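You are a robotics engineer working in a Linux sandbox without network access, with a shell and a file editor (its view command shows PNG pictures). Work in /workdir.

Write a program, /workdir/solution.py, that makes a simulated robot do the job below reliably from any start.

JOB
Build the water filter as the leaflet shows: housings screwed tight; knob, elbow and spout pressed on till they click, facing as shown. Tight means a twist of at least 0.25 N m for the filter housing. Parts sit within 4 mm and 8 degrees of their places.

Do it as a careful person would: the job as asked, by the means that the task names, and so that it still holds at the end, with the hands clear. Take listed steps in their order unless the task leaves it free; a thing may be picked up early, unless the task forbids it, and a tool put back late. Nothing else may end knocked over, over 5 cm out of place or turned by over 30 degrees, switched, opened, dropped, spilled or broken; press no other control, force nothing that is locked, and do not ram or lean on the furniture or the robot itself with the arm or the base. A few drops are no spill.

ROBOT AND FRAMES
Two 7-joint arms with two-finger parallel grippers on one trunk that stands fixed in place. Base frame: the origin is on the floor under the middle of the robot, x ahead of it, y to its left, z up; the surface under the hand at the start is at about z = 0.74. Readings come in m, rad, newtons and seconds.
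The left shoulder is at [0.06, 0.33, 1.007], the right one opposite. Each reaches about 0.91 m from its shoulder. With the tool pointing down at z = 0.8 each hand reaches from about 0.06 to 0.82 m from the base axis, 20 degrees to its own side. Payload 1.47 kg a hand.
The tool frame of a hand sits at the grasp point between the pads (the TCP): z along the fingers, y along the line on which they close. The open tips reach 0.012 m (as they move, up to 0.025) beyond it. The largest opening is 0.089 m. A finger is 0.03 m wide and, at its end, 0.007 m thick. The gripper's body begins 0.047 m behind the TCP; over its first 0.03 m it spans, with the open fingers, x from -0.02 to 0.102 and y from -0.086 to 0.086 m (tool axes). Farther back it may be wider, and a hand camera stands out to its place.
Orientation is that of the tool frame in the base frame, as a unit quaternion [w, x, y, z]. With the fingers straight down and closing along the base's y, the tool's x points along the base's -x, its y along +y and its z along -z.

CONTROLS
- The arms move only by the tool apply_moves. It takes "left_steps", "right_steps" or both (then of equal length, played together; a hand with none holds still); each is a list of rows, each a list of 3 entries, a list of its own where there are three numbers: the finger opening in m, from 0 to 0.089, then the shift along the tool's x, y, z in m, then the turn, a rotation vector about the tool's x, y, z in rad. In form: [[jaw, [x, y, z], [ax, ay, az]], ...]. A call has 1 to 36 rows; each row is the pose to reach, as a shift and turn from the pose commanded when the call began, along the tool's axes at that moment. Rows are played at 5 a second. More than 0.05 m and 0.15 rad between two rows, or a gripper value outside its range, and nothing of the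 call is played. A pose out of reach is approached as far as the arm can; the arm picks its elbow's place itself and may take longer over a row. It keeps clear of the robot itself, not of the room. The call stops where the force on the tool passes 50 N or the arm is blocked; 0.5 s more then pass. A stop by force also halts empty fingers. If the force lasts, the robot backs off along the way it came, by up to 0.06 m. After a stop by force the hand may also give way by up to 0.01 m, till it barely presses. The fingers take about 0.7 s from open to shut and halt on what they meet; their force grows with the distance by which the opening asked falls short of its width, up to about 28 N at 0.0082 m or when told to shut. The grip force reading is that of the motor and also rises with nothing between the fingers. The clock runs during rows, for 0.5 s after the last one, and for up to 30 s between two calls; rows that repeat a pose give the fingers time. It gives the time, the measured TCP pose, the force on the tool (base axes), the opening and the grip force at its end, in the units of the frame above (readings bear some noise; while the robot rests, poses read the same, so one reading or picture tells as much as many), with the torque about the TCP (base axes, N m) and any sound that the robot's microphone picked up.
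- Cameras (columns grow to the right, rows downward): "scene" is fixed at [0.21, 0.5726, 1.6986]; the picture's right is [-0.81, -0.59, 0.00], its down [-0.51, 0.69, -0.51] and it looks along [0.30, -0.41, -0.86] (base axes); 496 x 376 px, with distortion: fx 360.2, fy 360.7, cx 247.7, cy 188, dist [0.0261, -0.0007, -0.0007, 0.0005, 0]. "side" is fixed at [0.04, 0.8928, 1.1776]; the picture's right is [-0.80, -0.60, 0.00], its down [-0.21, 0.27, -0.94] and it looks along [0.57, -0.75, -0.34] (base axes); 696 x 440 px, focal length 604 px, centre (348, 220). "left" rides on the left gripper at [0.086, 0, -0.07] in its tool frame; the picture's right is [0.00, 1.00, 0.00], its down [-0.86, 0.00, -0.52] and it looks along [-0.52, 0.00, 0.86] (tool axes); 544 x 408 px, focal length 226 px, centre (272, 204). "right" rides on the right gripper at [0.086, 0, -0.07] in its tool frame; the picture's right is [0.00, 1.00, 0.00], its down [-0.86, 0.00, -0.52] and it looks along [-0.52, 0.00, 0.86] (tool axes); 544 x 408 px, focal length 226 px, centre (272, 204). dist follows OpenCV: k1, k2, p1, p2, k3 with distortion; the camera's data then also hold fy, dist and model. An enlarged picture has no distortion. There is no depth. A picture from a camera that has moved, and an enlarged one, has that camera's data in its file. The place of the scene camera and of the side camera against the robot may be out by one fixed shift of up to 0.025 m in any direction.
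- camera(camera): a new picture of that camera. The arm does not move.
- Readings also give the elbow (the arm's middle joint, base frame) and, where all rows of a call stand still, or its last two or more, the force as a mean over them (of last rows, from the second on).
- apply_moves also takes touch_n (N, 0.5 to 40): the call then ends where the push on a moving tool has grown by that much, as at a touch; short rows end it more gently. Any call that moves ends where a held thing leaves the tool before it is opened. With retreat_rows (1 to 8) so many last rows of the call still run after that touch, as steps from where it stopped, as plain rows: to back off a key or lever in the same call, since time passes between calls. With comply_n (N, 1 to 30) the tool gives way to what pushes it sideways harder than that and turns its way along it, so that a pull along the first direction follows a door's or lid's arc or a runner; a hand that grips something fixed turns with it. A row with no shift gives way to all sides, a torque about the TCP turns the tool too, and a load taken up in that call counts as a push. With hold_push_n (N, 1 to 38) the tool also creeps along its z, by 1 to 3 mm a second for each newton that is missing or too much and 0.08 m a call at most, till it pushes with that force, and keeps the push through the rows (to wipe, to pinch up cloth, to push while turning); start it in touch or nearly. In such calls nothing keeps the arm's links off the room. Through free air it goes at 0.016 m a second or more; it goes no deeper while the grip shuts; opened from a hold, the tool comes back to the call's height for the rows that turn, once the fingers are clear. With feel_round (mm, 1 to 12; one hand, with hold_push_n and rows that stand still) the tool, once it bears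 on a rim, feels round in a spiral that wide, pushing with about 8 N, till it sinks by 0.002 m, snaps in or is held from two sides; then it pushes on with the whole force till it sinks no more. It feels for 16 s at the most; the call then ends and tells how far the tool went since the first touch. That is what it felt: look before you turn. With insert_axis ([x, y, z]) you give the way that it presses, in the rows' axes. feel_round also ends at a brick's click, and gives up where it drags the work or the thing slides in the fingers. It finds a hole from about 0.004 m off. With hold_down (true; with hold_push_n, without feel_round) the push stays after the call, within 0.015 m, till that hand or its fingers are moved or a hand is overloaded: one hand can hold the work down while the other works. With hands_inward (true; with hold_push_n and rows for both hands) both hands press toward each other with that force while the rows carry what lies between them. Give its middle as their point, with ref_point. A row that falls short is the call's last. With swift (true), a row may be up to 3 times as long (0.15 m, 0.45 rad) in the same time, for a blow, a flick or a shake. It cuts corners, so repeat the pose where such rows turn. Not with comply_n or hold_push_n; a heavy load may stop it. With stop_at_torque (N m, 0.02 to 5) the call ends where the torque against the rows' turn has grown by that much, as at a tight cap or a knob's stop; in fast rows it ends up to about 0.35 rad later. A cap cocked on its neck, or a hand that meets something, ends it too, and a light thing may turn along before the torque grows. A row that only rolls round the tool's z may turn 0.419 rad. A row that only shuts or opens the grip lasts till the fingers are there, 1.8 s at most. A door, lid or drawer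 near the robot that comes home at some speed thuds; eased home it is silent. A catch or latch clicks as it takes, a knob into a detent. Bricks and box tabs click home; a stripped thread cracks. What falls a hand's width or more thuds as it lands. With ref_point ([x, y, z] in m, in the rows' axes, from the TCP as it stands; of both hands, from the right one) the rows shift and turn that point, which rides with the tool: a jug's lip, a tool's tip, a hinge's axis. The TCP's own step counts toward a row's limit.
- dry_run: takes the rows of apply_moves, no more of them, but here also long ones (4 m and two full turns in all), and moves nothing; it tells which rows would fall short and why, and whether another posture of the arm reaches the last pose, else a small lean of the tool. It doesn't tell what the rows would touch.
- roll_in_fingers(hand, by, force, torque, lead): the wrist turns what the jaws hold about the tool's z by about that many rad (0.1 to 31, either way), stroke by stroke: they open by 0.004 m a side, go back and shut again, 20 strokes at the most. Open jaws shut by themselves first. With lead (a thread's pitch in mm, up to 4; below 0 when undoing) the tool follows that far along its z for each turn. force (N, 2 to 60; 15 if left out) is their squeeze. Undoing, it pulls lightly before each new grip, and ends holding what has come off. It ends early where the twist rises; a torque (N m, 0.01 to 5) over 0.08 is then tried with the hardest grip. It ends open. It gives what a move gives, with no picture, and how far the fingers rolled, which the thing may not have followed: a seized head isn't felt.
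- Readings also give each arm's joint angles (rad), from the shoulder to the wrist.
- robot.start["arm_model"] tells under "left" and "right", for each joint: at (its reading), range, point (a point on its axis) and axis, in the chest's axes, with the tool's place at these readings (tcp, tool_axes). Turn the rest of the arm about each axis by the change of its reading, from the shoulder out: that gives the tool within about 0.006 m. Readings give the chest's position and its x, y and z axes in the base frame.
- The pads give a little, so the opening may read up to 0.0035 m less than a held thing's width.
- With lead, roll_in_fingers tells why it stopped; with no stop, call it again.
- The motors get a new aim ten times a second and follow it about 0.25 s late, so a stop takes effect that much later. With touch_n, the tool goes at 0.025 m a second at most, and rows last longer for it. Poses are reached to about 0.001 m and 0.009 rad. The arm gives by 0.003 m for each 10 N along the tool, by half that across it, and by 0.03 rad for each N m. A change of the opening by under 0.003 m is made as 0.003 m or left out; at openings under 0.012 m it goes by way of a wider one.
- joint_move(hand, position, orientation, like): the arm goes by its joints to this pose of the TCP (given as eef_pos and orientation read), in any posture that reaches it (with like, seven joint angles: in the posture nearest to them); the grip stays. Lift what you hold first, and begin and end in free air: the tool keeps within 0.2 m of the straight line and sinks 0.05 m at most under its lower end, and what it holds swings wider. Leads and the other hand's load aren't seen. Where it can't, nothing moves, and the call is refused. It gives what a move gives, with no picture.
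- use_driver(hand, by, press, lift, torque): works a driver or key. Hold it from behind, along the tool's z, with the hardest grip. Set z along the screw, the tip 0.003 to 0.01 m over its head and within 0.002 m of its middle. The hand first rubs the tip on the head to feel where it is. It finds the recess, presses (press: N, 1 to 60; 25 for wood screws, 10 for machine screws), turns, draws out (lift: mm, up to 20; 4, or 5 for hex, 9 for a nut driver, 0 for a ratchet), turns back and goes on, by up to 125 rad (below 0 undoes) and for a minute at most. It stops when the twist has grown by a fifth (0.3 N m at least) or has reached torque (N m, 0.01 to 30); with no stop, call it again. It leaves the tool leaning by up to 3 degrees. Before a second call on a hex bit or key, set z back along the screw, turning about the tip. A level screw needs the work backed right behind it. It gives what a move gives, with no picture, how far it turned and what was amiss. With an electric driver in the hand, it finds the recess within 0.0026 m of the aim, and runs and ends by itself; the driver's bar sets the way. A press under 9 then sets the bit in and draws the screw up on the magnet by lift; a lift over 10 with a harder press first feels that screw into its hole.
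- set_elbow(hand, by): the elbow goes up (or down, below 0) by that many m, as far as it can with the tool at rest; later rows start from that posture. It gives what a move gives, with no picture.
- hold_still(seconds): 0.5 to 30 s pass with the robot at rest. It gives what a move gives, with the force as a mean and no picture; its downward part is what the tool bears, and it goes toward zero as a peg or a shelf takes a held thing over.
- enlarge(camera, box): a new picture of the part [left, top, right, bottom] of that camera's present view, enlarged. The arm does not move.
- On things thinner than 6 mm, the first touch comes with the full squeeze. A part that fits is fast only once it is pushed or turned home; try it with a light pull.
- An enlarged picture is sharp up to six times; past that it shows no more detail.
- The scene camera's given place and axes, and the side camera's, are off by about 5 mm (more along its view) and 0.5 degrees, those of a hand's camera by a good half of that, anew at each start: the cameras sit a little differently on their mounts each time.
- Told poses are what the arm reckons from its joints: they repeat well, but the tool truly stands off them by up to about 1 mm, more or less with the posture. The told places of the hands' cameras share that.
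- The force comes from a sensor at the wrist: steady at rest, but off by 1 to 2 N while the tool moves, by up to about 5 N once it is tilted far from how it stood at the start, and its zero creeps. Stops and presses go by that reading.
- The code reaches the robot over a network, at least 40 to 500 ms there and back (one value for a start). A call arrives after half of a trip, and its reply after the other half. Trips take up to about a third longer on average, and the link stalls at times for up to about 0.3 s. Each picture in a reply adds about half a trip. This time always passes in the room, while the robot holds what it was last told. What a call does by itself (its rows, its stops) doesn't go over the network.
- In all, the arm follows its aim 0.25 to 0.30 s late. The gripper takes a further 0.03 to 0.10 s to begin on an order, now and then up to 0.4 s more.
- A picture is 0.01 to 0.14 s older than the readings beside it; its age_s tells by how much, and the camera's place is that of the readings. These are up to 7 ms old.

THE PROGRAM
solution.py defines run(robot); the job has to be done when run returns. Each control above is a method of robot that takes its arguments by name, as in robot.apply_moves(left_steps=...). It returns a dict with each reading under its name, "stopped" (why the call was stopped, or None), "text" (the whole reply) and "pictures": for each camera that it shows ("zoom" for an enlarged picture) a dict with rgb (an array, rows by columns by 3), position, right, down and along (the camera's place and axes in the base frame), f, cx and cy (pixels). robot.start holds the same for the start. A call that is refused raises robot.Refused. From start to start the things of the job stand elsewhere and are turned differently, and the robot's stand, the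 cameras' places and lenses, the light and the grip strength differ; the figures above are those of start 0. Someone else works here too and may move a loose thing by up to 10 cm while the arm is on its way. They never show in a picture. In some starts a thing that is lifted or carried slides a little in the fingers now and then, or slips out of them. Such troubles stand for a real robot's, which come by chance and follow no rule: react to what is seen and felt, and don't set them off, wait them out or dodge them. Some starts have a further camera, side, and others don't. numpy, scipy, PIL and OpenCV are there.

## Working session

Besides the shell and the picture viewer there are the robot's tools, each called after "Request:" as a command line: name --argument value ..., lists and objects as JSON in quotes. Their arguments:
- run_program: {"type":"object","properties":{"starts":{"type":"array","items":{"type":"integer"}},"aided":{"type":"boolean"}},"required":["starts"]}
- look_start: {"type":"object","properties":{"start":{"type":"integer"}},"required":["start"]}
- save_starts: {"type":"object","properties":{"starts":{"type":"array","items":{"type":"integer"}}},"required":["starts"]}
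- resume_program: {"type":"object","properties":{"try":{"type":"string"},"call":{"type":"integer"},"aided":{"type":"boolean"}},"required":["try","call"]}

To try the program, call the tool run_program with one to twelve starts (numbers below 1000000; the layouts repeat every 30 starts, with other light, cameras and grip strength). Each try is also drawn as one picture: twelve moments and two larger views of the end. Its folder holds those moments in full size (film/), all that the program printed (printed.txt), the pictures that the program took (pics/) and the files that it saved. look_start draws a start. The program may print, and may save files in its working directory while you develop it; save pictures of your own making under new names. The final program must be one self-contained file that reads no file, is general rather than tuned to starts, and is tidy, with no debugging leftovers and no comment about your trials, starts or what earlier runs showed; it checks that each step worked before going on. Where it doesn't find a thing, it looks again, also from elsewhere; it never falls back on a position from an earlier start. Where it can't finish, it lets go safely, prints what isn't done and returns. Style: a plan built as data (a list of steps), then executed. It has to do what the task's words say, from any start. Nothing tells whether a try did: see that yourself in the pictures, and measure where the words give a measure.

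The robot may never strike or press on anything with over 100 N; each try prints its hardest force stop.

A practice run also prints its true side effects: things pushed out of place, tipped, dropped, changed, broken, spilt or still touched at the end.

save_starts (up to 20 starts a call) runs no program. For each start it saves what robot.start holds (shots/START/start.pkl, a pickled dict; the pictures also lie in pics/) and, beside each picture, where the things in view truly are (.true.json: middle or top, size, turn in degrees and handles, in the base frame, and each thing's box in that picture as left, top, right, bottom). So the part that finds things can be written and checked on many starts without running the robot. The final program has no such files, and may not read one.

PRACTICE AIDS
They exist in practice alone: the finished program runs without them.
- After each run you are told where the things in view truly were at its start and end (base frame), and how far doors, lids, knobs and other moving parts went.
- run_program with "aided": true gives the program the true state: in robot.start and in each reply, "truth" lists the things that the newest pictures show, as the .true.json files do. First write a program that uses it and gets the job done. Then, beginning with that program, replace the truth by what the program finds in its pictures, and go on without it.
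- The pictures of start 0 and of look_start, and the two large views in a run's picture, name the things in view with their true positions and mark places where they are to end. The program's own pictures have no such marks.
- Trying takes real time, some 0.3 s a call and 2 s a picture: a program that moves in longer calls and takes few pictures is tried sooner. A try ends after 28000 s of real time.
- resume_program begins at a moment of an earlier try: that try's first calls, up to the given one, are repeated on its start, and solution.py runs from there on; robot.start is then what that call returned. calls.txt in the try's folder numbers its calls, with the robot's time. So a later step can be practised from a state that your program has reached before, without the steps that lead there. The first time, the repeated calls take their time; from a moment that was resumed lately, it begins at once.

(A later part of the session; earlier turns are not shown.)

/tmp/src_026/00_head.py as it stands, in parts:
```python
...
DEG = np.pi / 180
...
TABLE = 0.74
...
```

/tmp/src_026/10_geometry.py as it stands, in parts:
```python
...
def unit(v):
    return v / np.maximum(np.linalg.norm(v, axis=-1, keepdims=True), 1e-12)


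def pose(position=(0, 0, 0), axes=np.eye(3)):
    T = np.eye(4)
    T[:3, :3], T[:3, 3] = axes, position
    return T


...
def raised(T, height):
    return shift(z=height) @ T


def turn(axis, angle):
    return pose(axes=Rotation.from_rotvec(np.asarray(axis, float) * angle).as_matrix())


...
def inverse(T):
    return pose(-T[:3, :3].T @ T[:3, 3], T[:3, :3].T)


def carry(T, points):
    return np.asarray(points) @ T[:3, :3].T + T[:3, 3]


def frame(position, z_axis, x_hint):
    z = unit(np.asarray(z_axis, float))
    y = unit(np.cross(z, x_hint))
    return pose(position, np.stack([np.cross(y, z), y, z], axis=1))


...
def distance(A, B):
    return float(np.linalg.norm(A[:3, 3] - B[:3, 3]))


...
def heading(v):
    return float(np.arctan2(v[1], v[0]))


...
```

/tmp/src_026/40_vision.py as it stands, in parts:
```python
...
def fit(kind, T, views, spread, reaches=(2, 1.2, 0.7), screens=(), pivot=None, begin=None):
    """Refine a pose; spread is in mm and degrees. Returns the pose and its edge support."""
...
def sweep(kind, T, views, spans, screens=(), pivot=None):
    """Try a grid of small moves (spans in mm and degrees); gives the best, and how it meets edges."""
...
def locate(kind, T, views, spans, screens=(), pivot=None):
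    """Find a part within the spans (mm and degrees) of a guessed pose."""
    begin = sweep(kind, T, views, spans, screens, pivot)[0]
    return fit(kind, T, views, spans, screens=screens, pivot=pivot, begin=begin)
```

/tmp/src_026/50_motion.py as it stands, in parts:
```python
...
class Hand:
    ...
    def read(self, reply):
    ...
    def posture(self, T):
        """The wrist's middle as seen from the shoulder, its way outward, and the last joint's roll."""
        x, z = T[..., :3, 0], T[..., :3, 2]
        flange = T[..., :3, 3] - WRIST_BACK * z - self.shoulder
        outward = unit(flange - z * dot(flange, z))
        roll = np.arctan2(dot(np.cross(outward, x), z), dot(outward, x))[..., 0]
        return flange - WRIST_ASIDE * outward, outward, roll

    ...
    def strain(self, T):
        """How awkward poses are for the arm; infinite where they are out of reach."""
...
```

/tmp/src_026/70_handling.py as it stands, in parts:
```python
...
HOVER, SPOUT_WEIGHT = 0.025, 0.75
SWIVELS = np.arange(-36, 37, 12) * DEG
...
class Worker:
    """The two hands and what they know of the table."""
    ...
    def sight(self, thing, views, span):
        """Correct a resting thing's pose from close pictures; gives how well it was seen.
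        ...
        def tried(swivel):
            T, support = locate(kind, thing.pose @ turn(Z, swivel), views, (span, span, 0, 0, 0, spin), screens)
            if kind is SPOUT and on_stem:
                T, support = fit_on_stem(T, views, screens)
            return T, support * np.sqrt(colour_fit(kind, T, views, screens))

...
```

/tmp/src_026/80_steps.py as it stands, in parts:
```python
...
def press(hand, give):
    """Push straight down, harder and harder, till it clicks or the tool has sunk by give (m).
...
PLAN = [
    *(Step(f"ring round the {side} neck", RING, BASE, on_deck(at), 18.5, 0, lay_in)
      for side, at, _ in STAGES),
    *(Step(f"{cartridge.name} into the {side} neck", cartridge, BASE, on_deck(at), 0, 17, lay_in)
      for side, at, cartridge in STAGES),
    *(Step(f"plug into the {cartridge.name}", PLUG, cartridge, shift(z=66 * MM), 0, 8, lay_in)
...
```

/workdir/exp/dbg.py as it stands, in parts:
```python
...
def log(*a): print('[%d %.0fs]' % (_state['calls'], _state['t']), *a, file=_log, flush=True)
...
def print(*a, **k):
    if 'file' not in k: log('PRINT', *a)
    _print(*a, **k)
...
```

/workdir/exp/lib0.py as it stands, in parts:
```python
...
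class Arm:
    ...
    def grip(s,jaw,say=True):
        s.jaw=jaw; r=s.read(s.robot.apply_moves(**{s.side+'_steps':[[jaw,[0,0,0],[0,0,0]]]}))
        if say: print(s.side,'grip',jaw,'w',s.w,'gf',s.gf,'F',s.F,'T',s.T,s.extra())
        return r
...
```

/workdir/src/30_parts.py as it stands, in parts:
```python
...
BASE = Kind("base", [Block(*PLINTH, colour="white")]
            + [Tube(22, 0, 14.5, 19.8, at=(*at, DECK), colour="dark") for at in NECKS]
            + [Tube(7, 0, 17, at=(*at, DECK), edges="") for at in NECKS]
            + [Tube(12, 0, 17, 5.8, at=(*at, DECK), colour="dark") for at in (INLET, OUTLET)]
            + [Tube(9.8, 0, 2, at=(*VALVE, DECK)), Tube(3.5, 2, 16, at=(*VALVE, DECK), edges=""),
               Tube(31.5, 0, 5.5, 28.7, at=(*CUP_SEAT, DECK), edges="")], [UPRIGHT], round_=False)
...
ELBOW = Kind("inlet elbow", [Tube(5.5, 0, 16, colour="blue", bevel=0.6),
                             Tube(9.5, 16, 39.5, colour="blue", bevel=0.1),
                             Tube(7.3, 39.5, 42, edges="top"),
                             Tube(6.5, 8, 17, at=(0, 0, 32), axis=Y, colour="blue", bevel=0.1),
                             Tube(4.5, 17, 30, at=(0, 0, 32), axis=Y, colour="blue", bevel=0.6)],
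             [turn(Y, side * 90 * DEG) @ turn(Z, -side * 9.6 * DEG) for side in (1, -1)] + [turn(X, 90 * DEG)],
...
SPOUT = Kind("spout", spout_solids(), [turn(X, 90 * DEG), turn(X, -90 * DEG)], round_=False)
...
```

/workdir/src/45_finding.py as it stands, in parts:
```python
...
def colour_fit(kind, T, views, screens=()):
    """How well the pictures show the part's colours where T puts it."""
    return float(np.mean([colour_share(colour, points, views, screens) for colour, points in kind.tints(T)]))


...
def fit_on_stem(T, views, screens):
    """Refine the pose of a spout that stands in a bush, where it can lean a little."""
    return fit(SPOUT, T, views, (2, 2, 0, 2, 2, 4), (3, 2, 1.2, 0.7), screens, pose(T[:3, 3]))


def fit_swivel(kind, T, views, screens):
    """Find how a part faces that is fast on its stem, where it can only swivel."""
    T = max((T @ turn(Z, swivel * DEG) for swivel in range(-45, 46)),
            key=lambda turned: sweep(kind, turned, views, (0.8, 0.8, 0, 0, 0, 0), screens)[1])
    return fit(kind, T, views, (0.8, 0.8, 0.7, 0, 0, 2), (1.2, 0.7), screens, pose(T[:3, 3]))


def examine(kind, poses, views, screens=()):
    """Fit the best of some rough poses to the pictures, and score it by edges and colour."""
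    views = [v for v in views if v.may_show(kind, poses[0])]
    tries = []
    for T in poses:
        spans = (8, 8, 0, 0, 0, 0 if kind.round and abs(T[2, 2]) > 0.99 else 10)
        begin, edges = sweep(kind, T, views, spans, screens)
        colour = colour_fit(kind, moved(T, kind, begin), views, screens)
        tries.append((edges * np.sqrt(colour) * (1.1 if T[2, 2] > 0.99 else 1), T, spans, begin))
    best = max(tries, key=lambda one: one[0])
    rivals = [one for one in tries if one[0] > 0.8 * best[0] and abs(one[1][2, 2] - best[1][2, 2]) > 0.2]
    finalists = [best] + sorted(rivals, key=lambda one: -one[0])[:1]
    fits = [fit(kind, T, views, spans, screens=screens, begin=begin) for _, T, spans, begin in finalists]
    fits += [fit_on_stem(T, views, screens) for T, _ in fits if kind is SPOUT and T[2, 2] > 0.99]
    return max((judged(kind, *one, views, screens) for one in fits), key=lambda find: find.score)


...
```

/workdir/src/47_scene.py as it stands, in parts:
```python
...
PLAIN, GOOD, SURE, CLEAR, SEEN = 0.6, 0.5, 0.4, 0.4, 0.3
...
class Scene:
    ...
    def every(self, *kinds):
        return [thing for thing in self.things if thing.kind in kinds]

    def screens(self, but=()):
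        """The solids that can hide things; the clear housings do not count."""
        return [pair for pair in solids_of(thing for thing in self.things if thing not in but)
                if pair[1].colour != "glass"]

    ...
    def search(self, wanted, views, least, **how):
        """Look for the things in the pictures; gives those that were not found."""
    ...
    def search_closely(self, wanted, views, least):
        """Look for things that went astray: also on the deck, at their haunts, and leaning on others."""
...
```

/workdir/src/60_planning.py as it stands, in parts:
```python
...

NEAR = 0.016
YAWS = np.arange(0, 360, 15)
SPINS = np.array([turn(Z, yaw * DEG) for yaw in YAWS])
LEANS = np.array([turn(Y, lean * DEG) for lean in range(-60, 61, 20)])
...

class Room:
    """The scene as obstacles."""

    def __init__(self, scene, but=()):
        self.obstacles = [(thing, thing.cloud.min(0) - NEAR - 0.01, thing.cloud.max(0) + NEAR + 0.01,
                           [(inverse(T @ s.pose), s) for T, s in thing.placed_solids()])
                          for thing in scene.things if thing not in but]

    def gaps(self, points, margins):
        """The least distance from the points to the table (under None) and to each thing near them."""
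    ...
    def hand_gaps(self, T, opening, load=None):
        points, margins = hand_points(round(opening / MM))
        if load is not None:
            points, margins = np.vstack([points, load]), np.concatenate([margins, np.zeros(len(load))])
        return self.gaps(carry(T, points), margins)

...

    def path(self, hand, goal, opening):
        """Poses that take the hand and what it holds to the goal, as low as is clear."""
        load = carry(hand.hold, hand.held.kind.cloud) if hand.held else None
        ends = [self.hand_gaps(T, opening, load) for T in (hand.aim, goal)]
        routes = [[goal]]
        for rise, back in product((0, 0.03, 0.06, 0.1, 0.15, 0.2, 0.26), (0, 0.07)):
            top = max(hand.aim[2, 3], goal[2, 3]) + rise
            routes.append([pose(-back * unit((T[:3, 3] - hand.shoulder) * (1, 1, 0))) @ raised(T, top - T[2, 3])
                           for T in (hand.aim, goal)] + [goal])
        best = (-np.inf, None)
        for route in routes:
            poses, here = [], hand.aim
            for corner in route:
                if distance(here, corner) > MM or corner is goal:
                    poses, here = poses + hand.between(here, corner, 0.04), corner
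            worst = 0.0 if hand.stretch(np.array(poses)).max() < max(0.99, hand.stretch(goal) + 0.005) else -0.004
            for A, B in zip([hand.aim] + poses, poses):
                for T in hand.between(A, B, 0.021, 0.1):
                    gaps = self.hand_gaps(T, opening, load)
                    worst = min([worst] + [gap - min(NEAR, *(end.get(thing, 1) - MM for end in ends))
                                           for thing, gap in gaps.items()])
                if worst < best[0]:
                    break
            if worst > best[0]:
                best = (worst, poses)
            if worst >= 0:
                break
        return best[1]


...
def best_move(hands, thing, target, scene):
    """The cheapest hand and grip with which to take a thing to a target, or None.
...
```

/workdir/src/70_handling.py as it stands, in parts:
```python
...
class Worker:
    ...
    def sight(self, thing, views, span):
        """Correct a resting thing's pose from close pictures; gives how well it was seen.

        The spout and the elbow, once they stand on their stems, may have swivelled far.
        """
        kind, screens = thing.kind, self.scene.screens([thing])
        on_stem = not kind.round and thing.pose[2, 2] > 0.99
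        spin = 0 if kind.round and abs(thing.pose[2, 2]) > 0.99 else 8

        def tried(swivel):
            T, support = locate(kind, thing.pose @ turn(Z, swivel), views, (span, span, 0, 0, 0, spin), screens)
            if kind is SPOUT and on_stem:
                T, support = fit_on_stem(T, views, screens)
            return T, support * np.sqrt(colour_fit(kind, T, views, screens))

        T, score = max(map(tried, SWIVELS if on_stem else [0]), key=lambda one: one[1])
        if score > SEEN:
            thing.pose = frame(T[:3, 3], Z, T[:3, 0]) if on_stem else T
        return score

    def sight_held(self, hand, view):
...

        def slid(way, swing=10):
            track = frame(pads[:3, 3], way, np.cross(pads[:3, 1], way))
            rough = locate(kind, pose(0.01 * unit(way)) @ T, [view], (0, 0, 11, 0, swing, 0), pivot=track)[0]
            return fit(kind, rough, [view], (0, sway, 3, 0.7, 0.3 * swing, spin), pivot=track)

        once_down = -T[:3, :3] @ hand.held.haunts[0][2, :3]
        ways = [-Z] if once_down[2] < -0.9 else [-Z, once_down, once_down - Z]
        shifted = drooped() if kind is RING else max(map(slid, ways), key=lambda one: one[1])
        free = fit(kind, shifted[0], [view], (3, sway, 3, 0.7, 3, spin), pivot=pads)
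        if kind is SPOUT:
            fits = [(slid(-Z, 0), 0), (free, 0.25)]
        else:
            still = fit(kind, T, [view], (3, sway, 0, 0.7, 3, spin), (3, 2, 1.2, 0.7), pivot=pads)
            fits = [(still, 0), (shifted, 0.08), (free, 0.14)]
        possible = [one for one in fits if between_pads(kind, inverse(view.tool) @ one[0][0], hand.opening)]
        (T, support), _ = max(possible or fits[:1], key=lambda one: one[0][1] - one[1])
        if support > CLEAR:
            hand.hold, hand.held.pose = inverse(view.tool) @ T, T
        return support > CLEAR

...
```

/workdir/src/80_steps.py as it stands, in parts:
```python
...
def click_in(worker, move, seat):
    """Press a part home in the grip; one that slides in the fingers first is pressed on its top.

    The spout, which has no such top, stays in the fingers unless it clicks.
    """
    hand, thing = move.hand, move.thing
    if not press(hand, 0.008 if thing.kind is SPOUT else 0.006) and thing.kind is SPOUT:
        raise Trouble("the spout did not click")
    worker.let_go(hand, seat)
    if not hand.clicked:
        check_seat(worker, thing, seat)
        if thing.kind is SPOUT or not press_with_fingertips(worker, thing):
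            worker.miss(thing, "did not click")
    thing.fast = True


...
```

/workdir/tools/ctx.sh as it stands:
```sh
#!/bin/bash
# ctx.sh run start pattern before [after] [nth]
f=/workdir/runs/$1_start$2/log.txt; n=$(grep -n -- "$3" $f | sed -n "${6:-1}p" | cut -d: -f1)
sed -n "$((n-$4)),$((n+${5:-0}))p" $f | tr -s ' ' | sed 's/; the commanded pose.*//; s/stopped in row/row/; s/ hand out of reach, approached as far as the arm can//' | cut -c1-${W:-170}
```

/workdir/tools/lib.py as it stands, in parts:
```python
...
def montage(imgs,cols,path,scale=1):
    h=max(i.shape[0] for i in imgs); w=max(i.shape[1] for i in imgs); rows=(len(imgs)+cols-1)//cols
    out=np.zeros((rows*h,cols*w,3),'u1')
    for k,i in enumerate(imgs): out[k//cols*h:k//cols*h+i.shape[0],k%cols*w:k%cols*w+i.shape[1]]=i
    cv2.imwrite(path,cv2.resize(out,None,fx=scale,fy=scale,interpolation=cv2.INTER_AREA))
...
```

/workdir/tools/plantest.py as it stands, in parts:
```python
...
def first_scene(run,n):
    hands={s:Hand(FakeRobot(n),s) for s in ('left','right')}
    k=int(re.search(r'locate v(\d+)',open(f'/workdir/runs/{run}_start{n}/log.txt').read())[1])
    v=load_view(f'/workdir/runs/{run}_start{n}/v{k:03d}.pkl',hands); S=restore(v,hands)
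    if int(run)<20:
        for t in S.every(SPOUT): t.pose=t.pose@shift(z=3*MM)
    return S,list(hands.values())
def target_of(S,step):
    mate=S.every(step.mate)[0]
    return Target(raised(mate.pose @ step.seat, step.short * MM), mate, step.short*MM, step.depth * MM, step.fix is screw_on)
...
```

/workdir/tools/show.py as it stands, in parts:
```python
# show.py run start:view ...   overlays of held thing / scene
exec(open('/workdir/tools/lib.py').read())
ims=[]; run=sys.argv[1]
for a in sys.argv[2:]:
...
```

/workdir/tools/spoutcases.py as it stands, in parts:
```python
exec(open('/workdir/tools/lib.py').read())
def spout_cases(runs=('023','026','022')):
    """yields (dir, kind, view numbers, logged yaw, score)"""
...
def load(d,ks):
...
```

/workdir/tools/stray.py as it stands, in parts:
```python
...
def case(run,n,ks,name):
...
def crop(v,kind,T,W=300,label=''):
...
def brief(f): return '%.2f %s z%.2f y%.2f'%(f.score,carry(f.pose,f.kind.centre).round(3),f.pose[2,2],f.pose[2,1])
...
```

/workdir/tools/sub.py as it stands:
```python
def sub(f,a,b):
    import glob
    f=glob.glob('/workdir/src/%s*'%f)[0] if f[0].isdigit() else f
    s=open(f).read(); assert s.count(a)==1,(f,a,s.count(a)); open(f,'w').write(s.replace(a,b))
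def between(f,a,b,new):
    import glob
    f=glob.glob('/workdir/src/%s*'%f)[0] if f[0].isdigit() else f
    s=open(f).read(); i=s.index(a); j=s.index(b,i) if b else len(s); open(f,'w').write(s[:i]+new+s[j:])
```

```bash
cd /workdir; python3 - <<'E'
exec(open('tools/sub.py').read())
between('70','''        def tried(swivel):
            T, support = locate(kind, thing.pose @ turn(Z, swivel)''','''        if score > SEEN:
            thing.pose = frame(T[:3, 3], Z''','''        if on_stem and thing.fast:
            fits = [fit_swivel(kind, thing.pose, views, screens)]
        else:
            fits = [locate(kind, thing.pose @ turn(Z, swivel), views, (span, span, 0, 0, 0, spin), screens)
                    for swivel in (SWIVELS if on_stem else [0])]
            fits = [fit_on_stem(T, views, screens) for T, _ in fits] if kind is SPOUT and on_stem else fits
        T, score = max(((T, support * np.sqrt(colour_fit(kind, T, views, screens))) for T, support in fits),
                       key=lambda one: one[1])
''')
sub('70','''        spin = 0 if kind.round and abs(thing.pose[2, 2]) > 0.99 else 8

''','''        spin = 0 if kind.round and abs(thing.pose[2, 2]) > 0.99 else 8
''')
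sub('70','''            fits = [(slid(-Z, 0), 0), (free, 0.25)]
''','''            still = fit(kind, T, [view], (0, sway, 1, 0.7, 0, spin), pivot=track(-Z))
            fits = [(still, 0), (slid(-Z, 0), 0.15), (free, 0.3)]
''')
sub('70','''        def slid(way, swing=10):
            track = frame(pads[:3, 3], way, np.cross(pads[:3, 1], way))
            rough = locate(kind, pose(0.01 * unit(way)) @ T, [view], (0, 0, 11, 0, swing, 0), pivot=track)[0]
            return fit(kind, rough, [view], (0, sway, 3, 0.7, 0.3 * swing, spin), pivot=track)
''','''        def track(way):
            return frame(pads[:3, 3], way, np.cross(pads[:3, 1], way))

        def slid(way, swing=10):
            rough = locate(kind, pose(0.01 * unit(way)) @ T, [view], (0, 0, 11, 0, swing, 0), pivot=track(way))[0]
            return fit(kind, rough, [view], (0, sway, 3, 0.7, 0.3 * swing, spin), pivot=track(way))
''')
sub('80','press(hand, 0.008 if thing.kind is SPOUT else 0.006)','press(hand, 0.015 if thing.kind is SPOUT else 0.006)')
between('60','''    def path(self, hand, goal, opening):''','''        best = (-np.inf, None)
        for route in routes:''','''    def path(self, hand, goal, opening):
        """Poses that take the hand and what it holds to the goal, as low as is clear."""
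        load = carry(hand.hold, hand.held.kind.cloud) if hand.held else None
        ends = [self.hand_gaps(T, opening, load) for T in (hand.aim, goal)]
''')
sub('60','for route in routes:','for route in ways_to(hand, goal):')
sub('60','''class Room:
''','''def ways_to(hand, goal):
    """The corners of ways to a goal, the lowest first; a load rather goes round tall things than over them."""
    yield [goal]
    across = unit(np.cross(Z, (goal - hand.aim)[:3, 3]))
    shapes = product((0, 0.03, 0.06, 0.08, 0.1, 0.15, 0.2, 0.26), (0, 0.07), DETOURS if hand.held else [0])
    for rise, back, aside in sorted(shapes, key=lambda shape: shape[0] + 0.2 * abs(shape[2])):
        top = max(hand.aim[2, 3], goal[2, 3]) + rise
        first, last = (pose(-back * unit((T[:3, 3] - hand.shoulder) * (1, 1, 0))) @ raised(T, top - T[2, 3])
                       for T in (hand.aim, goal))
        straight = hand.between(first, last)
        bend = pose(aside * across) @ straight[(len(straight) - 1) // 2]
        if not aside:
            yield [first, last, goal]
        elif hand.strain(bend) < 5:
            yield [first, bend, last, goal]


class Room:
''')
sub('60','''NEAR = 0.016
''','''NEAR = 0.016
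DETOURS = (0, -0.07, 0.07, -0.14, 0.14, -0.21, 0.21)
''')
E
grep -n "def unit" -A4 src/10*; cat > /tmp/t4.py <<'E'
exec(open('/workdir/tools/plantest.py').read().split("if __name__")[0])
for a in sys.argv[1:]:
    run,n=a.split(':'); S,hands=first_scene(run,int(n)); out=[]
    for step in PLAN:
        loose=[t for t in S.every(step.kind) if not t.built_in]
        if not loose: continue
        target=target_of(S,step)
        moves=[m for m in (best_move(hands,t,target,S) for t in loose) if m]
        if moves:
            m=min(moves,key=lambda m:m.cost); h=m.hand; t=m.thing
            h.held,h.hold=t,inverse(m.hold); h.aim=h.pose=raised(t.pose@m.hold,0.035); h.opening=m.grip.width
            h.joints=list(h.joints); h.joints[6]=-h.sign*h.posture(h.aim)[2]
            goal=raised(m.target.pose@m.hold,target.depth+HOVER); r=[]
            for D in ((0,),(0, -0.07, 0.07, -0.14, 0.14, -0.21, 0.21)):
                DETOURS=D; t0=time.time(); P=Room(S,[t]).path(h,goal,h.opening)
                L=sum(distance(A,B) for A,B in zip([h.aim]+P,P))
                r.append((max(carry(T@h.hold,t.kind.cloud)[:,2].min() for T in P)-TABLE,L,time.time()-t0))
            if abs(r[0][1]-r[1][1])>0.002: out.append('%s h%.0f>%.0f L%.2f>%.2f %.1fs'%(t.kind.name[-7:],r[0][0]*1000,r[1][0]*1000,r[0][1],r[1][1],r[1][2]))
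            else: out.append('%s h%.0f'%(t.kind.name[-4:],r[0][0]*1000))
            h.held=None
        t=m.thing if moves else loose[0]
        t.pose=target.mate.pose@step.seat; t.built_in=True
    print(a,' | '.join(out),flush=True)
E
(python3 /tmp/t4.py 026:20 026:21 026:22 026:23 > /tmp/o1 2>&1 &  python3 /tmp/t4.py 026:24 026:25 026:26 026:27 > /tmp/o2 2>&1; wait); cat /tmp/o1 /tmp/o2
```

```text
3:def unit(v):
4-    return v / np.maximum(np.linalg.norm(v, axis=-1, keepdims=True), 1e-12)
5-
6-
7-def pose(position=(0, 0, 0), axes=np.eye(3)):
026:20 ring h76 | ring h76 | ring h76 | rtridge h104>74 L0.35>0.33 0.2s | idge h74 | idge h74 | plug h131 | plug h131 | nd plug h161>131 L0.63>0.59 0.2s | knob h154 | rip cup h162>92 L0.61>0.66 0.8s | p grate h157>77 L0.79>0.83 1.0s | pout h75
026:21 ring h76 | ring h76 | ring h76 | idge h74 | idge h74 | rtridge h134>74 L0.52>0.50 0.2s | plug h131 | plug h131 | plug h131 | knob h74 |  cup h92 | p grate h157>77 L0.67>0.74 0.9s | pout h75
026:22 ring h76 | ring h76 | ring h76 | idge h74 | idge h74 | rtridge h134>74 L0.55>0.53 0.4s | plug h131 | plug h131 | plug h132 | ap knob h224>74 L0.81>0.66 1.5s | rip cup h162>92 L0.66>0.64 1.0s | rate h107 | pout h75
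026:23 ring h76 | ring h76 | ring h76 | idge h74 | idge h104 | idge h74 | plug h131 | plug h131 | plug h131 | ap knob h154>104 L0.54>0.47 0.6s |  cup h162 | p grate h157>77 L0.67>0.65 0.4s | pout h75
026:24 ring h76 | ring h76 | ring h76 | rtridge h104>74 L0.42>0.39 0.1s | idge h74 | rtridge h134>74 L0.56>0.54 0.3s | plug h131 | plug h131 | plug h131 | ap knob h154>104 L0.41>0.57 0.7s | rip cup h122>92 L0.77>0.75 1.0s | p grate h157>107 L0.62>0.65 1.1s | pout h75
026:25 ring h76 | ring h76 | ring h76 | idge h74 | rtridge h134>74 L0.60>0.57 0.2s | idge h74 | plug h131 | plug h131 | plug h131 | knob h74 | rip cup h162>92 L0.76>0.81 1.8s | p grate h157>107 L0.58>0.57 1.0s | pout h75
026:26 ring h76 | ring h76 | ring h76 | idge h74 | idge h74 | rtridge h134>74 L0.38>0.31 0.1s | plug h131 | plug h131 | plug h131 | knob h74 | rip cup h92>62 L0.34>0.31 0.1s | p grate h157>77 L0.65>0.73 0.6s | pout h75
026:27 ring h76 | ring h76 | ring h76 | idge h74 | idge h74 | idge h74 | plug h131 | plug h131 | plug h131 | knob h74 |  cup h162 | p grate h157>77 L0.69>0.67 0.5s | pout h75
```

```bash
cd /workdir; python3 - <<'E'
exec(open('tools/sub.py').read())
sub('60','''poses, here = poses + hand.between(here, corner, 0.04), corner''','''poses, here = poses + hand.between(here, corner, 0.04) + [corner], corner''')
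E
cat > /tmp/t6.py <<'E'
exec(open('/workdir/tools/spoutcases.py').read())
import re
cases=[(d,SPOUT,ks,yaw) for d,kind,ks,yaw,score,p in spout_cases(('026',)) if kind=='seat']
for d in sorted(glob.glob('/workdir/runs/026_start*')):
    L=open(d+'/log.txt').read().split('\n'); i=[i for i,l in enumerate(L) if 'DONE elbow' in l][0]
    k=int([re.search(r'locate v(\d+) inlet',l) for l in L[:i] if 'locate v' in l and 'inlet' in l][-1][1])
    cases.append((d,ELBOW,(k,),float([l for l in L[:i] if 'SIGHT inlet' in l][-1].split('yaw')[1])))
class W: pass
for d,kind,ks,yaw in cases[int(sys.argv[1])::2]:
    V,S=load(d,ks); t=S.every(kind)[0]; t.fast=True; seat=S.every(BASE)[0].pose@PLAN[-1 if kind is SPOUT else 13].seat
    w=W(); w.scene=S; out=[]
    for start in (0,20):
        t.pose=seat@turn(Z,start*DEG); t0=time.time(); s=Worker.sight(w,t,V,5); out.append('%.1f (%.2f) %.1fs'%(heading(t.pose[:3,0])/DEG,s,time.time()-t0))
    print(d[-11:],kind.name,ks,'logged',yaw,'new',out,flush=True)
E
(python3 /tmp/t6.py 0 > /tmp/o1 2>&1 &  python3 /tmp/t6.py 1 > /tmp/o2 2>&1; wait); sort -k2,2 /tmp/o1 /tmp/o2; cat exp/e19.py
```

```text
026_start20 inlet elbow (75,) logged 0.2 new ['0.1 (0.82) 1.0s', '0.1 (0.82) 0.8s']
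026_start21 inlet elbow (77,) logged -1.0 new ['-1.0 (0.71) 1.1s', '-1.0 (0.71) 0.9s']
026_start22 inlet elbow (81,) logged -0.5 new ['-0.5 (0.73) 1.0s', '-0.5 (0.73) 0.8s']
026_start23 inlet elbow (89,) logged -0.7 new ['-0.7 (0.78) 1.0s', '-0.7 (0.78) 0.8s']
026_start24 inlet elbow (86,) logged -1.0 new ['-0.9 (0.81) 1.0s', '-0.9 (0.81) 0.8s']
026_start25 inlet elbow (79,) logged -0.1 new ['0.1 (0.73) 1.0s', '0.1 (0.73) 0.8s']
026_start26 inlet elbow (95,) logged -1.1 new ['-1.0 (0.75) 0.9s', '-1.0 (0.75) 0.8s']
026_start27 inlet elbow (90,) logged -3.5 new ['-0.4 (0.27) 1.0s', '19.6 (0.27) 0.8s']
026_start28 inlet elbow (104,) logged 0.0 new ['0.0 (0.84) 0.9s', '0.0 (0.84) 0.8s']
026_start29 inlet elbow (92,) logged 0.2 new ['0.2 (0.78) 1.1s', '0.2 (0.78) 0.8s']
026_start20 spout (87, 88) logged 1.3 new ['1.2 (0.50) 2.2s', '1.2 (0.50) 1.9s']
026_start21 spout (89, 90) logged 0.9 new ['0.9 (0.47) 2.3s', '0.9 (0.47) 1.8s']
026_start22 spout (100, 101) logged -5.4 new ['0.1 (0.46) 2.3s', '0.1 (0.46) 1.9s']
026_start24 spout (109, 110) logged -0.1 new ['-0.0 (0.51) 2.1s', '-0.0 (0.51) 1.8s']
026_start25 spout (91, 92) logged 0.7 new ['0.4 (0.41) 2.1s', '0.4 (0.41) 1.8s']
026_start26 spout (107, 108) logged 0.2 new ['0.1 (0.48) 2.1s', '0.1 (0.48) 1.9s']
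026_start27 spout (105, 106) logged -0.4 new ['-0.4 (0.46) 2.1s', '-0.4 (0.46) 1.7s']
026_start28 spout (116, 117) logged -8.2 new ['0.5 (0.43) 2.0s', '0.5 (0.43) 1.8s']
026_start28 spout (119, 120) logged 0.1 new ['0.2 (0.48) 2.3s', '0.2 (0.48) 2.0s']
026_start28 spout (122, 123) logged -1.4 new ['0.4 (0.45) 2.1s', '0.4 (0.45) 1.8s']
026_start29 spout (104, 105) logged 1.5 new ['1.5 (0.55) 2.3s', '1.5 (0.55) 1.9s']

# practice only: let go of parts on the way, to exercise the recovery
_drop = dict(rng=None, done=set(), now=None)
def _release(hand):
    jaw = hand.jaw
    hand.set_jaw(min(hand.opening + 0.03, WIDEST)); hand.play([hand.aim]*3); hand.set_jaw(0); hand.slipped = True
    log('FORCED DROP', hand.held.kind.name, hand.pose[:3,3])
def _lift(old, self, hand):
    old(self, hand)
    if _drop['rng'] is None: _drop['rng'] = np.random.default_rng(int(abs(hand.pose[1,3])*1e7))
    rng, thing = _drop['rng'], hand.held
    if id(thing) in _drop['done']: return
    _drop['done'].add(id(thing))
    if rng.random() < (1 if thing.kind is SPOUT else 0.3 if thing.kind in (CUP, GRATE) else 0.08):
        f = rng.uniform(-0.25, 0.9)
        if f < 0: _release(hand); self.check_hold(hand)
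        else: _drop['now'] = f
_wrap(Worker, 'lift', _lift)
def _fly(old, self, hand, goal, jaw=None):
    if hand.held and _drop['now'] is not None:
        poses = Room(self.scene, [hand.held]).path(hand, goal, max(jaw or 0, hand.opening))
        hand.play(poses[:int(_drop['now']*len(poses))+1]); _drop['now'] = None
        _release(hand); self.check_hold(hand)
    return old(self, hand, goal, jaw)
_wrap(Worker, 'fly', _fly)
```

```bash
cd /workdir; W=560 C=2 python3 tools/show.py 026 27:89 27:90; tools/ctx.sh 026 27 "DONE elbow" 22 | cut -c1-170
```

```text
[566 1419s] . l [0.5284 0.2938 0.8392] w39.2 F [-0.1 0.1 0. ] J3 0.6 J7 0.2 E1.29 row 7 (left hand): TOUCH
[567 1421s] . l [0.5286 0.2937 0.8394] w39.2 F [-0.6 0.2 0.8] J3 0.6 J7 0.2 E1.29 row 5 (left hand): TOUCH
[568 1428s] . l [0.5284 0.2948 0.8256] w39.2 F [0.3 0.7 0.7] J3 0.6 J7 0.1 E1.29 row 2 (left hand): it sank and bears again, or is held from two sides; the comm the left 
[568 1428s] LOWERED inlet elbow True [-0.2 1. -0.2]
[569 1429s] . l [0.5284 0.2948 0.8255] w39.2 F [-0.6 0.5 2.5] J3 0.6 J7 0.1 E1.29 
[570 1430s] . l [0.5286 0.2948 0.8253] w39.2 F [-2.7 0.7 6.7] J3 0.6 J7 0.1 E1.29 
[571 1431s] . l [0.5286 0.2949 0.8252] w39.2 F [-2.3 0.1 8.5] J3 0.6 J7 0.1 E1.29 
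[572 1432s] . l [0.5286 0.295 0.8251] w39.2 F [-3.2 0.2 10.5] J3 0.6 J7 0.1 E1.29 
[573 1432s] . l [0.5289 0.2951 0.825 ] w39.2 F [-4.2 0.5 12.7] J3 0.6 J7 0.1 E1.29 
[574 1433s] . l [0.5288 0.2951 0.825 ] w39.2 F [-2.7 0.9 14.2] J3 0.6 J7 0.1 E1.29 
[575 1434s] . l [0.5276 0.2953 0.8241] w39.2 F [-2.5 0.6 13.8] J3 0.6 J7 0.1 E1.29 heard: snap
[576 1435s] . l [0.5276 0.2953 0.8241] w39.2 F [0.6 0.6 0.4] J3 0.6 J7 0.1 E1.29 
[577 1436s] . l [0.5276 0.2953 0.824 ] w48.1 F [0. 0.2 0.4] J3 0.6 J7 0.1 E1.29 
[578 1439s] . l [0.5208 0.2952 0.8941] w48.1 F [0.1 0.2 0.1] J3 0.6 J7 -0.0 E1.30 
[579 1439s] locate v90 inlet elbow sup 0.59 col 0.57 moved [-0.5 2.1 0. ] [ 0. 0. -0.2] 
[579 1439s] locate v90 inlet elbow sup 0.60 col 0.58 moved [-0.7 2.2 0. ] [0. 0. 0.9] 
[579 1439s] locate v90 inlet elbow sup 0.86 col 0.78 moved [-2.2 2.5 0. ] [0. 0. 8.9] 
[579 1439s] locate v90 inlet elbow sup 0.86 col 0.78 moved [-0. 2.2 0. ] [ 0. 0. -3.1] 
[579 1439s] locate v90 inlet elbow sup 0.71 col 0.80 moved [1.4 2.4 0. ] [ 0. 0. -11.] 
[579 1439s] locate v90 inlet elbow sup 0.59 col 0.58 moved [-0. 2.4 0. ] [ 0. 0. -3.3] 
[579 1439s] locate v90 inlet elbow sup 0.55 col 0.59 moved [-1.6 1.3 0. ] [0. 0. 7.6] 
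[579 1439s] SIGHT inlet elbow 0.7610189282605507 [0.5186 0.286 0.774 ] yaw -3.5
[579 1439s] DONE elbow pressed into the inlet
```

View /tmp/m.png

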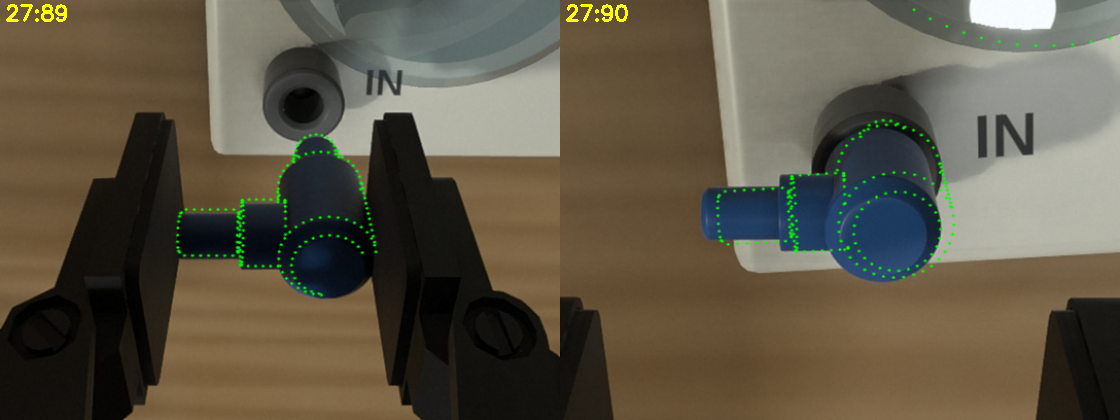

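```bash
cd /workdir; python3 - <<'E'
exec(open('tools/sub.py').read())
between('45','def fit_swivel(','def examine(kind','''def fit_swivel(T, views, screens):
    """Find how the spout faces once it is fast, and can only swivel."""
    T = max((T @ turn(Z, swivel * DEG) for swivel in range(-45, 46)),
            key=lambda turned: sweep(SPOUT, turned, views, (1, 1, 0, 0, 0, 0), screens)[1])
    return fit(SPOUT, T, views, (1, 1, 0.7, 0, 0, 2), (1.2, 0.7), screens, pose(T[:3, 3]))


''')
sub('70','''        if on_stem and thing.fast:
            fits = [fit_swivel(kind, thing.pose, views, screens)]''','''        if kind is SPOUT and thing.fast:
            fits = [fit_swivel(thing.pose, views, screens)]''')
E
(python3 /tmp/t6.py 0 > /tmp/o1 2>&1 &  python3 /tmp/t6.py 1 > /tmp/o2 2>&1; wait); sort -k2,2 /tmp/o1 /tmp/o2 | cut -c1-110
cat > /tmp/t7.py <<'E'
exec(open('/workdir/tools/stray.py').read())
for run,n,ks in (('026',23,range(95,103)),('025',77,range(133,139))):
    S,V,th,hands=case(run,n,ks,'drip grate'); t0=time.time()
    old=S.claim
    def claim(wanted,finds,least):
        print(run,n,[brief(f) for f in sorted(finds,key=lambda f:-f.score)[:4]]); return old(wanted,finds,least)
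    S.claim=claim
    print(S.search_closely([th],V,SURE),time.time()-t0)
E
python3 /tmp/t7.py
```

```text
026_start20 inlet elbow (75,) logged 0.2 new ['0.2 (0.83) 0.6s', '0.2 (0.83) 0.4s']
026_start21 inlet elbow (77,) logged -1.0 new ['-1.0 (0.72) 0.6s', '-1.0 (0.72) 0.4s']
026_start22 inlet elbow (81,) logged -0.5 new ['-0.5 (0.73) 0.5s', '-0.5 (0.73) 0.4s']
026_start23 inlet elbow (89,) logged -0.7 new ['-0.7 (0.80) 0.5s', '-0.7 (0.79) 0.4s']
026_start24 inlet elbow (86,) logged -1.0 new ['-1.0 (0.81) 0.6s', '-1.0 (0.81) 0.4s']
026_start25 inlet elbow (79,) logged -0.1 new ['-0.1 (0.75) 0.5s', '-0.0 (0.75) 0.4s']
026_start26 inlet elbow (95,) logged -1.1 new ['-1.1 (0.75) 0.5s', '-1.1 (0.75) 0.4s']
026_start27 inlet elbow (90,) logged -3.5 new ['-3.5 (0.76) 0.6s', '-3.5 (0.76) 0.4s']
026_start28 inlet elbow (104,) logged 0.0 new ['0.0 (0.84) 0.6s', '0.0 (0.83) 0.4s']
026_start29 inlet elbow (92,) logged 0.2 new ['0.2 (0.79) 0.5s', '0.2 (0.78) 0.4s']
026_start20 spout (87, 88) logged 1.3 new ['1.2 (0.50) 2.4s', '1.2 (0.50) 1.8s']
026_start21 spout (89, 90) logged 0.9 new ['0.9 (0.47) 2.3s', '0.9 (0.47) 2.0s']
026_start22 spout (100, 101) logged -5.4 new ['0.1 (0.46) 2.2s', '0.1 (0.46) 1.8s']
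026_start24 spout (109, 110) logged -0.1 new ['-0.0 (0.51) 2.2s', '-0.0 (0.51) 1.7s']
026_start25 spout (91, 92) logged 0.7 new ['0.4 (0.41) 2.3s', '0.4 (0.41) 2.0s']
026_start26 spout (107, 108) logged 0.2 new ['0.5 (0.50) 2.1s', '0.5 (0.50) 1.9s']
026_start27 spout (105, 106) logged -0.4 new ['-0.4 (0.46) 2.2s', '-0.4 (0.46) 1.9s']
026_start28 spout (116, 117) logged -8.2 new ['0.5 (0.43) 2.2s', '0.5 (0.43) 1.9s']
026_start28 spout (119, 120) logged 0.1 new ['0.2 (0.48) 2.2s', '0.2 (0.48) 1.9s']
026_start28 spout (122, 123) logged -1.4 new ['0.4 (0.45) 2.2s', '0.4 (0.45) 1.9s']
026_start29 spout (104, 105) logged 1.5 new ['1.5 (0.55) 2.3s', '1.5 (0.55) 1.9s']
026 23 ['0.28 [0.61  0.272 0.781] z-0.05 y-0.00', '0.28 [0.603 0.272 0.781] z-0.05 y-0.00', '0.25 [0.511 0.043 0.777] z1.00 y-0.09', '0.25 [0.614 0.265 0.767] z0.06 y-0.00']
[<__main__.Thing object at 0x7fc24c580f80>] 19.914304494857788
025 77 ['0.48 [0.482 0.175 0.766] z-0.07 y0.00', '0.43 [0.485 0.175 0.779] z-0.10 y-0.01', '0.31 [0.496 0.174 0.802] z0.29 y-0.01', '0.29 [0.483 0.182 0.78 ] z-0.08 y-0.00']
[] 8.360478639602661
```

```bash
cd /workdir; for n in 91 90 106 74 71; do echo == $n; grep -n "spout" runs/025_start$n/log.txt | grep -v "claim\|SCENE\|locate" | cut -c1-150 | sed -n '3,12p'; done; for n in 91 90 106 74 71; do grep "locate v.* spout  sup" runs/025_start$n/log.txt | awk '{print $4}' | uniq -c | tr '\n' ' '; echo; done
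```

```text
== 91
759:[654 1545s] FORCED DROP spout [ 0.6274 -0.392   0.8631]
761:[655 1546s] PRINT spout pressed into the o: the spout slipped out of the fingers
767:[663 1559s] doubtful v107 [('spout', [0.591, -0.38, 0.866])]
772:[666 1570s] TAKE [ 0.538 -0.365  0.749] spout r c16.7 g8.0 w9 p-60 [yaw139 lean33>yaw74 lean59] to [ 0.6   -0.181  0.79 ]
778:[672 1593s] SIGHT spout 0.4736682275025626 [ 0.6092 -0.3734  0.7488] yaw 56.2
792:[682 1613s] held v111 spout True moved [4.7 0.1 2.8] [ 0.  -0.   0.1] 
797:[686 1624s] LOWERED spout False [-0.  -0.  -9.6]
805:[690 1628s] held v112 spout True moved [-1.6  0.2 -0.4] [0.7 0.  0.4] 
809:[693 1637s] LOWERED spout False [-0.3 -0.3 -9.1]
817:[697 1640s] held v113 spout True moved [-0.5  0.2 -0.2] [-0.1  0.   0.6] 
== 90
741:[632 1509s] FORCED DROP spout [ 0.6218 -0.2489  0.8685]
743:[633 1510s] PRINT spout pressed into the o: the spout slipped out of the fingers
748:[640 1523s] doubtful v99 [('spout', [0.587, -0.233, 0.872])]
753:[643 1552s] TAKE [ 0.535 -0.195  0.749] spout r c15.5 g8.0 w9 p-60 [yaw131 lean33>yaw75 lean59] to [ 0.6  -0.08  0.79]
759:[649 1575s] SIGHT spout 0.4620222459560803 [ 0.6076 -0.2082  0.7488] yaw 51.6
773:[659 1594s] held v103 spout True moved [-0.9  0.1 -0. ] [0.8 0.  0.1] 
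777:[662 1603s] LOWERED spout True [ 0.2 -0.4 -1.7]
799:[683 1620s] PRINT spout pressed into the o: the spout did not click
815:[699 1680s] TAKE [ 0.529 -0.193  0.749] spout r c15.5 g8.0 w9 p-60 [yaw130 lean33>yaw75 lean59] to [ 0.6  -0.08  0.79]
821:[705 1703s] SIGHT spout 0.4138985963032875 [ 0.6021 -0.2044  0.7488] yaw 50.3
== 106
683:[577 1466s] FORCED DROP spout [ 0.6357 -0.3549  0.8638]
685:[578 1467s] PRINT spout pressed into the o: the spout slipped out of the fingers
690:[585 1481s] doubtful v93 [('spout', [0.603, -0.337, 0.866])]
696:[588 1510s] TAKE [ 0.542 -0.208  0.746] spout r c8.2 g1.6 w9 p60 [yaw-131 lean30>yaw-89 lean59] to [ 0.599 -0.078  0.79 ]
702:[594 1531s] SIGHT spout 0.46028667088229785 [ 0.5262 -0.2794  0.7475] yaw -40.4
715:[603 1550s] held v97 spout True moved [-3.   0.4  1.4] [ 0.2 -0.  -0.5] 
721:[608 1564s] LOWERED spout True [ 0.7 -0.6 -2.8]
743:[624 1589s] SIGHT spout 0.4383373711521771 [ 0.5986 -0.0772  0.789 ] yaw 1.1
744:[624 1589s] DONE spout pressed into the outlet
== 74
729:[609 1598s] FORCED DROP spout [ 0.6309 -0.1014  0.8774]
731:[610 1599s] PRINT spout pressed into the o: the spout slipped out of the fingers
736:[617 1612s] doubtful v93 [('spout', [0.598, -0.082, 0.881])]
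743:[627 1653s] doubtful v98 [('spout', [0.598, -0.082, 0.881])]
752:[639 1702s] doubtful v103 [('spout', [0.598, -0.082, 0.881])]
759:[648 1748s] doubtful v107 [('spout', [0.598, -0.082, 0.881])]
784:[676 1873s] doubtful v114 [('spout', [0.468, -0.158, 0.77])]
786:[676 1873s] TAKE [ 0.473 -0.158  0.749] spout r c6.0 g0.0 w9 p-60 [yaw177 lean29>yaw89 lean59] to [0.6  0.02 0.79]
788:[676 1873s] TAKE [ 0.473 -0.158  0.749] spout r c6.7 g0.0 w9 p60 [yaw-2 lean29>yaw-90 lean59] to [0.6  0.02 0.79]
794:[682 1908s] SIGHT spout 0.43262929859433946 [ 0.5385 -0.1283  0.7488] yaw 88.3
== 71
1018:[926 2476s] FORCED DROP spout [ 0.7116 -0.2571  0.8636]
1020:[927 2478s] PRINT spout pressed into the o: the spout slipped out of the fingers
1026:[935 2492s] doubtful v201 [('spout', [0.679, -0.237, 0.866])]
1031:[938 2527s] TAKE [ 0.682 -0.139  0.752] spout r c11.6 g3.0 w9 p-60 [yaw134 lean36>yaw119 lean59] to [ 0.6  -0.03  0.79]
1037:[944 2566s] SIGHT spout 0.42558068281582656 [ 0.7121 -0.2061  0.7582] yaw -128.2
1051:[954 2587s] held v205 spout True moved [ 0.2  0.2 -0.5] [ 0.9 -0.   0.2] 
1057:[959 2613s] LOWERED spout True [-0.7  0.8 12. ]
1061:[961 2618s] TAKE [ 0.623 -0.007  0.854] spout r c6.6 g3.0 w9 p40 [yaw164 lean39>yaw-60 lean39] to [ 0.6  -0.03  0.79]
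1077:[967 2629s] SIGHT spout 0.21060820025812438 [ 0.5997 -0.0304  0.7903] yaw -135.1
1078:[967 2629s] PRINT spout pressed into the o: the spout is not where it was
      7 v103       1 v109       1 v118       1 v125       1 v132       1 v139       1 v146 
      7 v95       1 v101       1 v108       1 v115       1 v122       7 v125       7 v128       7 v131       7 v134       7 v137 
      7 v89       1 v95       7 v98 
      7 v89       1 v115       7 v118 
      7 v197       1 v203       7 v206       1 v228       7 v231 
```

```bash
cd /workdir; cat > /tmp/t5.py <<'E'
exec(open('/workdir/tools/stray.py').read())
ims=[]
for n,k in ((91,109),(91,118),(90,101),(90,108),(90,115),(106,95),(74,115),(71,203)):
    S,V,th,hands=case('025',n,(k,k+1),'spout'); sc=S.screens([th])
    T,s=locate(SPOUT,th.pose,V,(6,6,0,0,0,8),sc)
    out=[]
    best=None
    for rx in (-8,-4,0,4,8):
      for ry in (-6,0,6):
        T0=T@pose(SPOUT.centre)@turn(X,rx*DEG)@turn(Z,ry*DEG)@pose(-SPOUT.centre)
        T0=raised(T0,max(0,TABLE-carry(T0,SPOUT.cloud)[:,2].min()))
        R,r=fit(SPOUT,T0,V,(3,3,3,4,4,3),(3,2,1.2,0.7),sc,T0@pose(SPOUT.centre))
        if best is None or r>best[1]: best=(R,r)
    R1,r1=fit(SPOUT,T,V,(3,3,4,6,6,3),(4,3,2,1.2,0.7),sc,T@pose(SPOUT.centre))
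    f=lambda R,r:'%.2f axis %.1f plane %.1f low %.1f'%(r,np.degrees(np.arcsin(R[2,2])),np.degrees(np.arcsin(R[2,0])),(carry(R,SPOUT.cloud)[:,2].min()-TABLE)*1000)
    print(n,k,'flat',f(T,s),'| once',f(R1,r1),'| multi',f(*best))
    ims+=[crop(V[0],SPOUT,best[0],330,f'{n}:{k}'),crop(V[1],SPOUT,best[0],330,f'{n}:{k+1}')]
montage(ims,4,'/tmp/m.png')
E
python3 /tmp/t5.py
```

```text
91 109 flat 0.54 axis 0.0 plane 0.0 low -0.0 | once 0.46 axis -2.8 plane 1.1 low 1.0 | multi 0.56 axis -7.7 plane -6.7 low -1.7
91 118 flat 0.48 axis 0.0 plane 0.0 low -0.0 | once 0.58 axis -4.7 plane 1.1 low -1.3 | multi 0.60 axis -0.9 plane 6.8 low 0.7
90 101 flat 0.55 axis 0.0 plane 0.0 low -0.0 | once 0.66 axis -7.2 plane -1.8 low -0.9 | multi 0.66 axis -7.5 plane -3.4 low -1.3
90 108 flat 0.49 axis 0.0 plane 0.0 low -0.0 | once 0.63 axis -7.2 plane -1.3 low -1.4 | multi 0.64 axis -7.9 plane -3.9 low -1.7
90 115 flat 0.68 axis -4.7 plane -0.7 low 0.4 | once 0.68 axis -5.9 plane -1.1 low -0.4 | multi 0.70 axis -6.0 plane -6.8 low -0.1
106 95 flat 0.50 axis -0.4 plane 1.0 low -1.5 | once 0.48 axis 0.3 plane 1.6 low -2.8 | multi 0.54 axis 4.7 plane 8.5 low -1.4
74 115 flat 0.47 axis 0.0 plane 0.0 low -0.0 | once 0.51 axis 0.2 plane 0.2 low -1.0 | multi 0.57 axis 1.4 plane 7.2 low -2.4
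71 203 flat 0.51 axis -4.2 plane 2.6 low 1.4 | once 0.52 axis -3.2 plane 3.1 low 0.9 | multi 0.57 axis -0.1 plane 0.7 low 2.6
```

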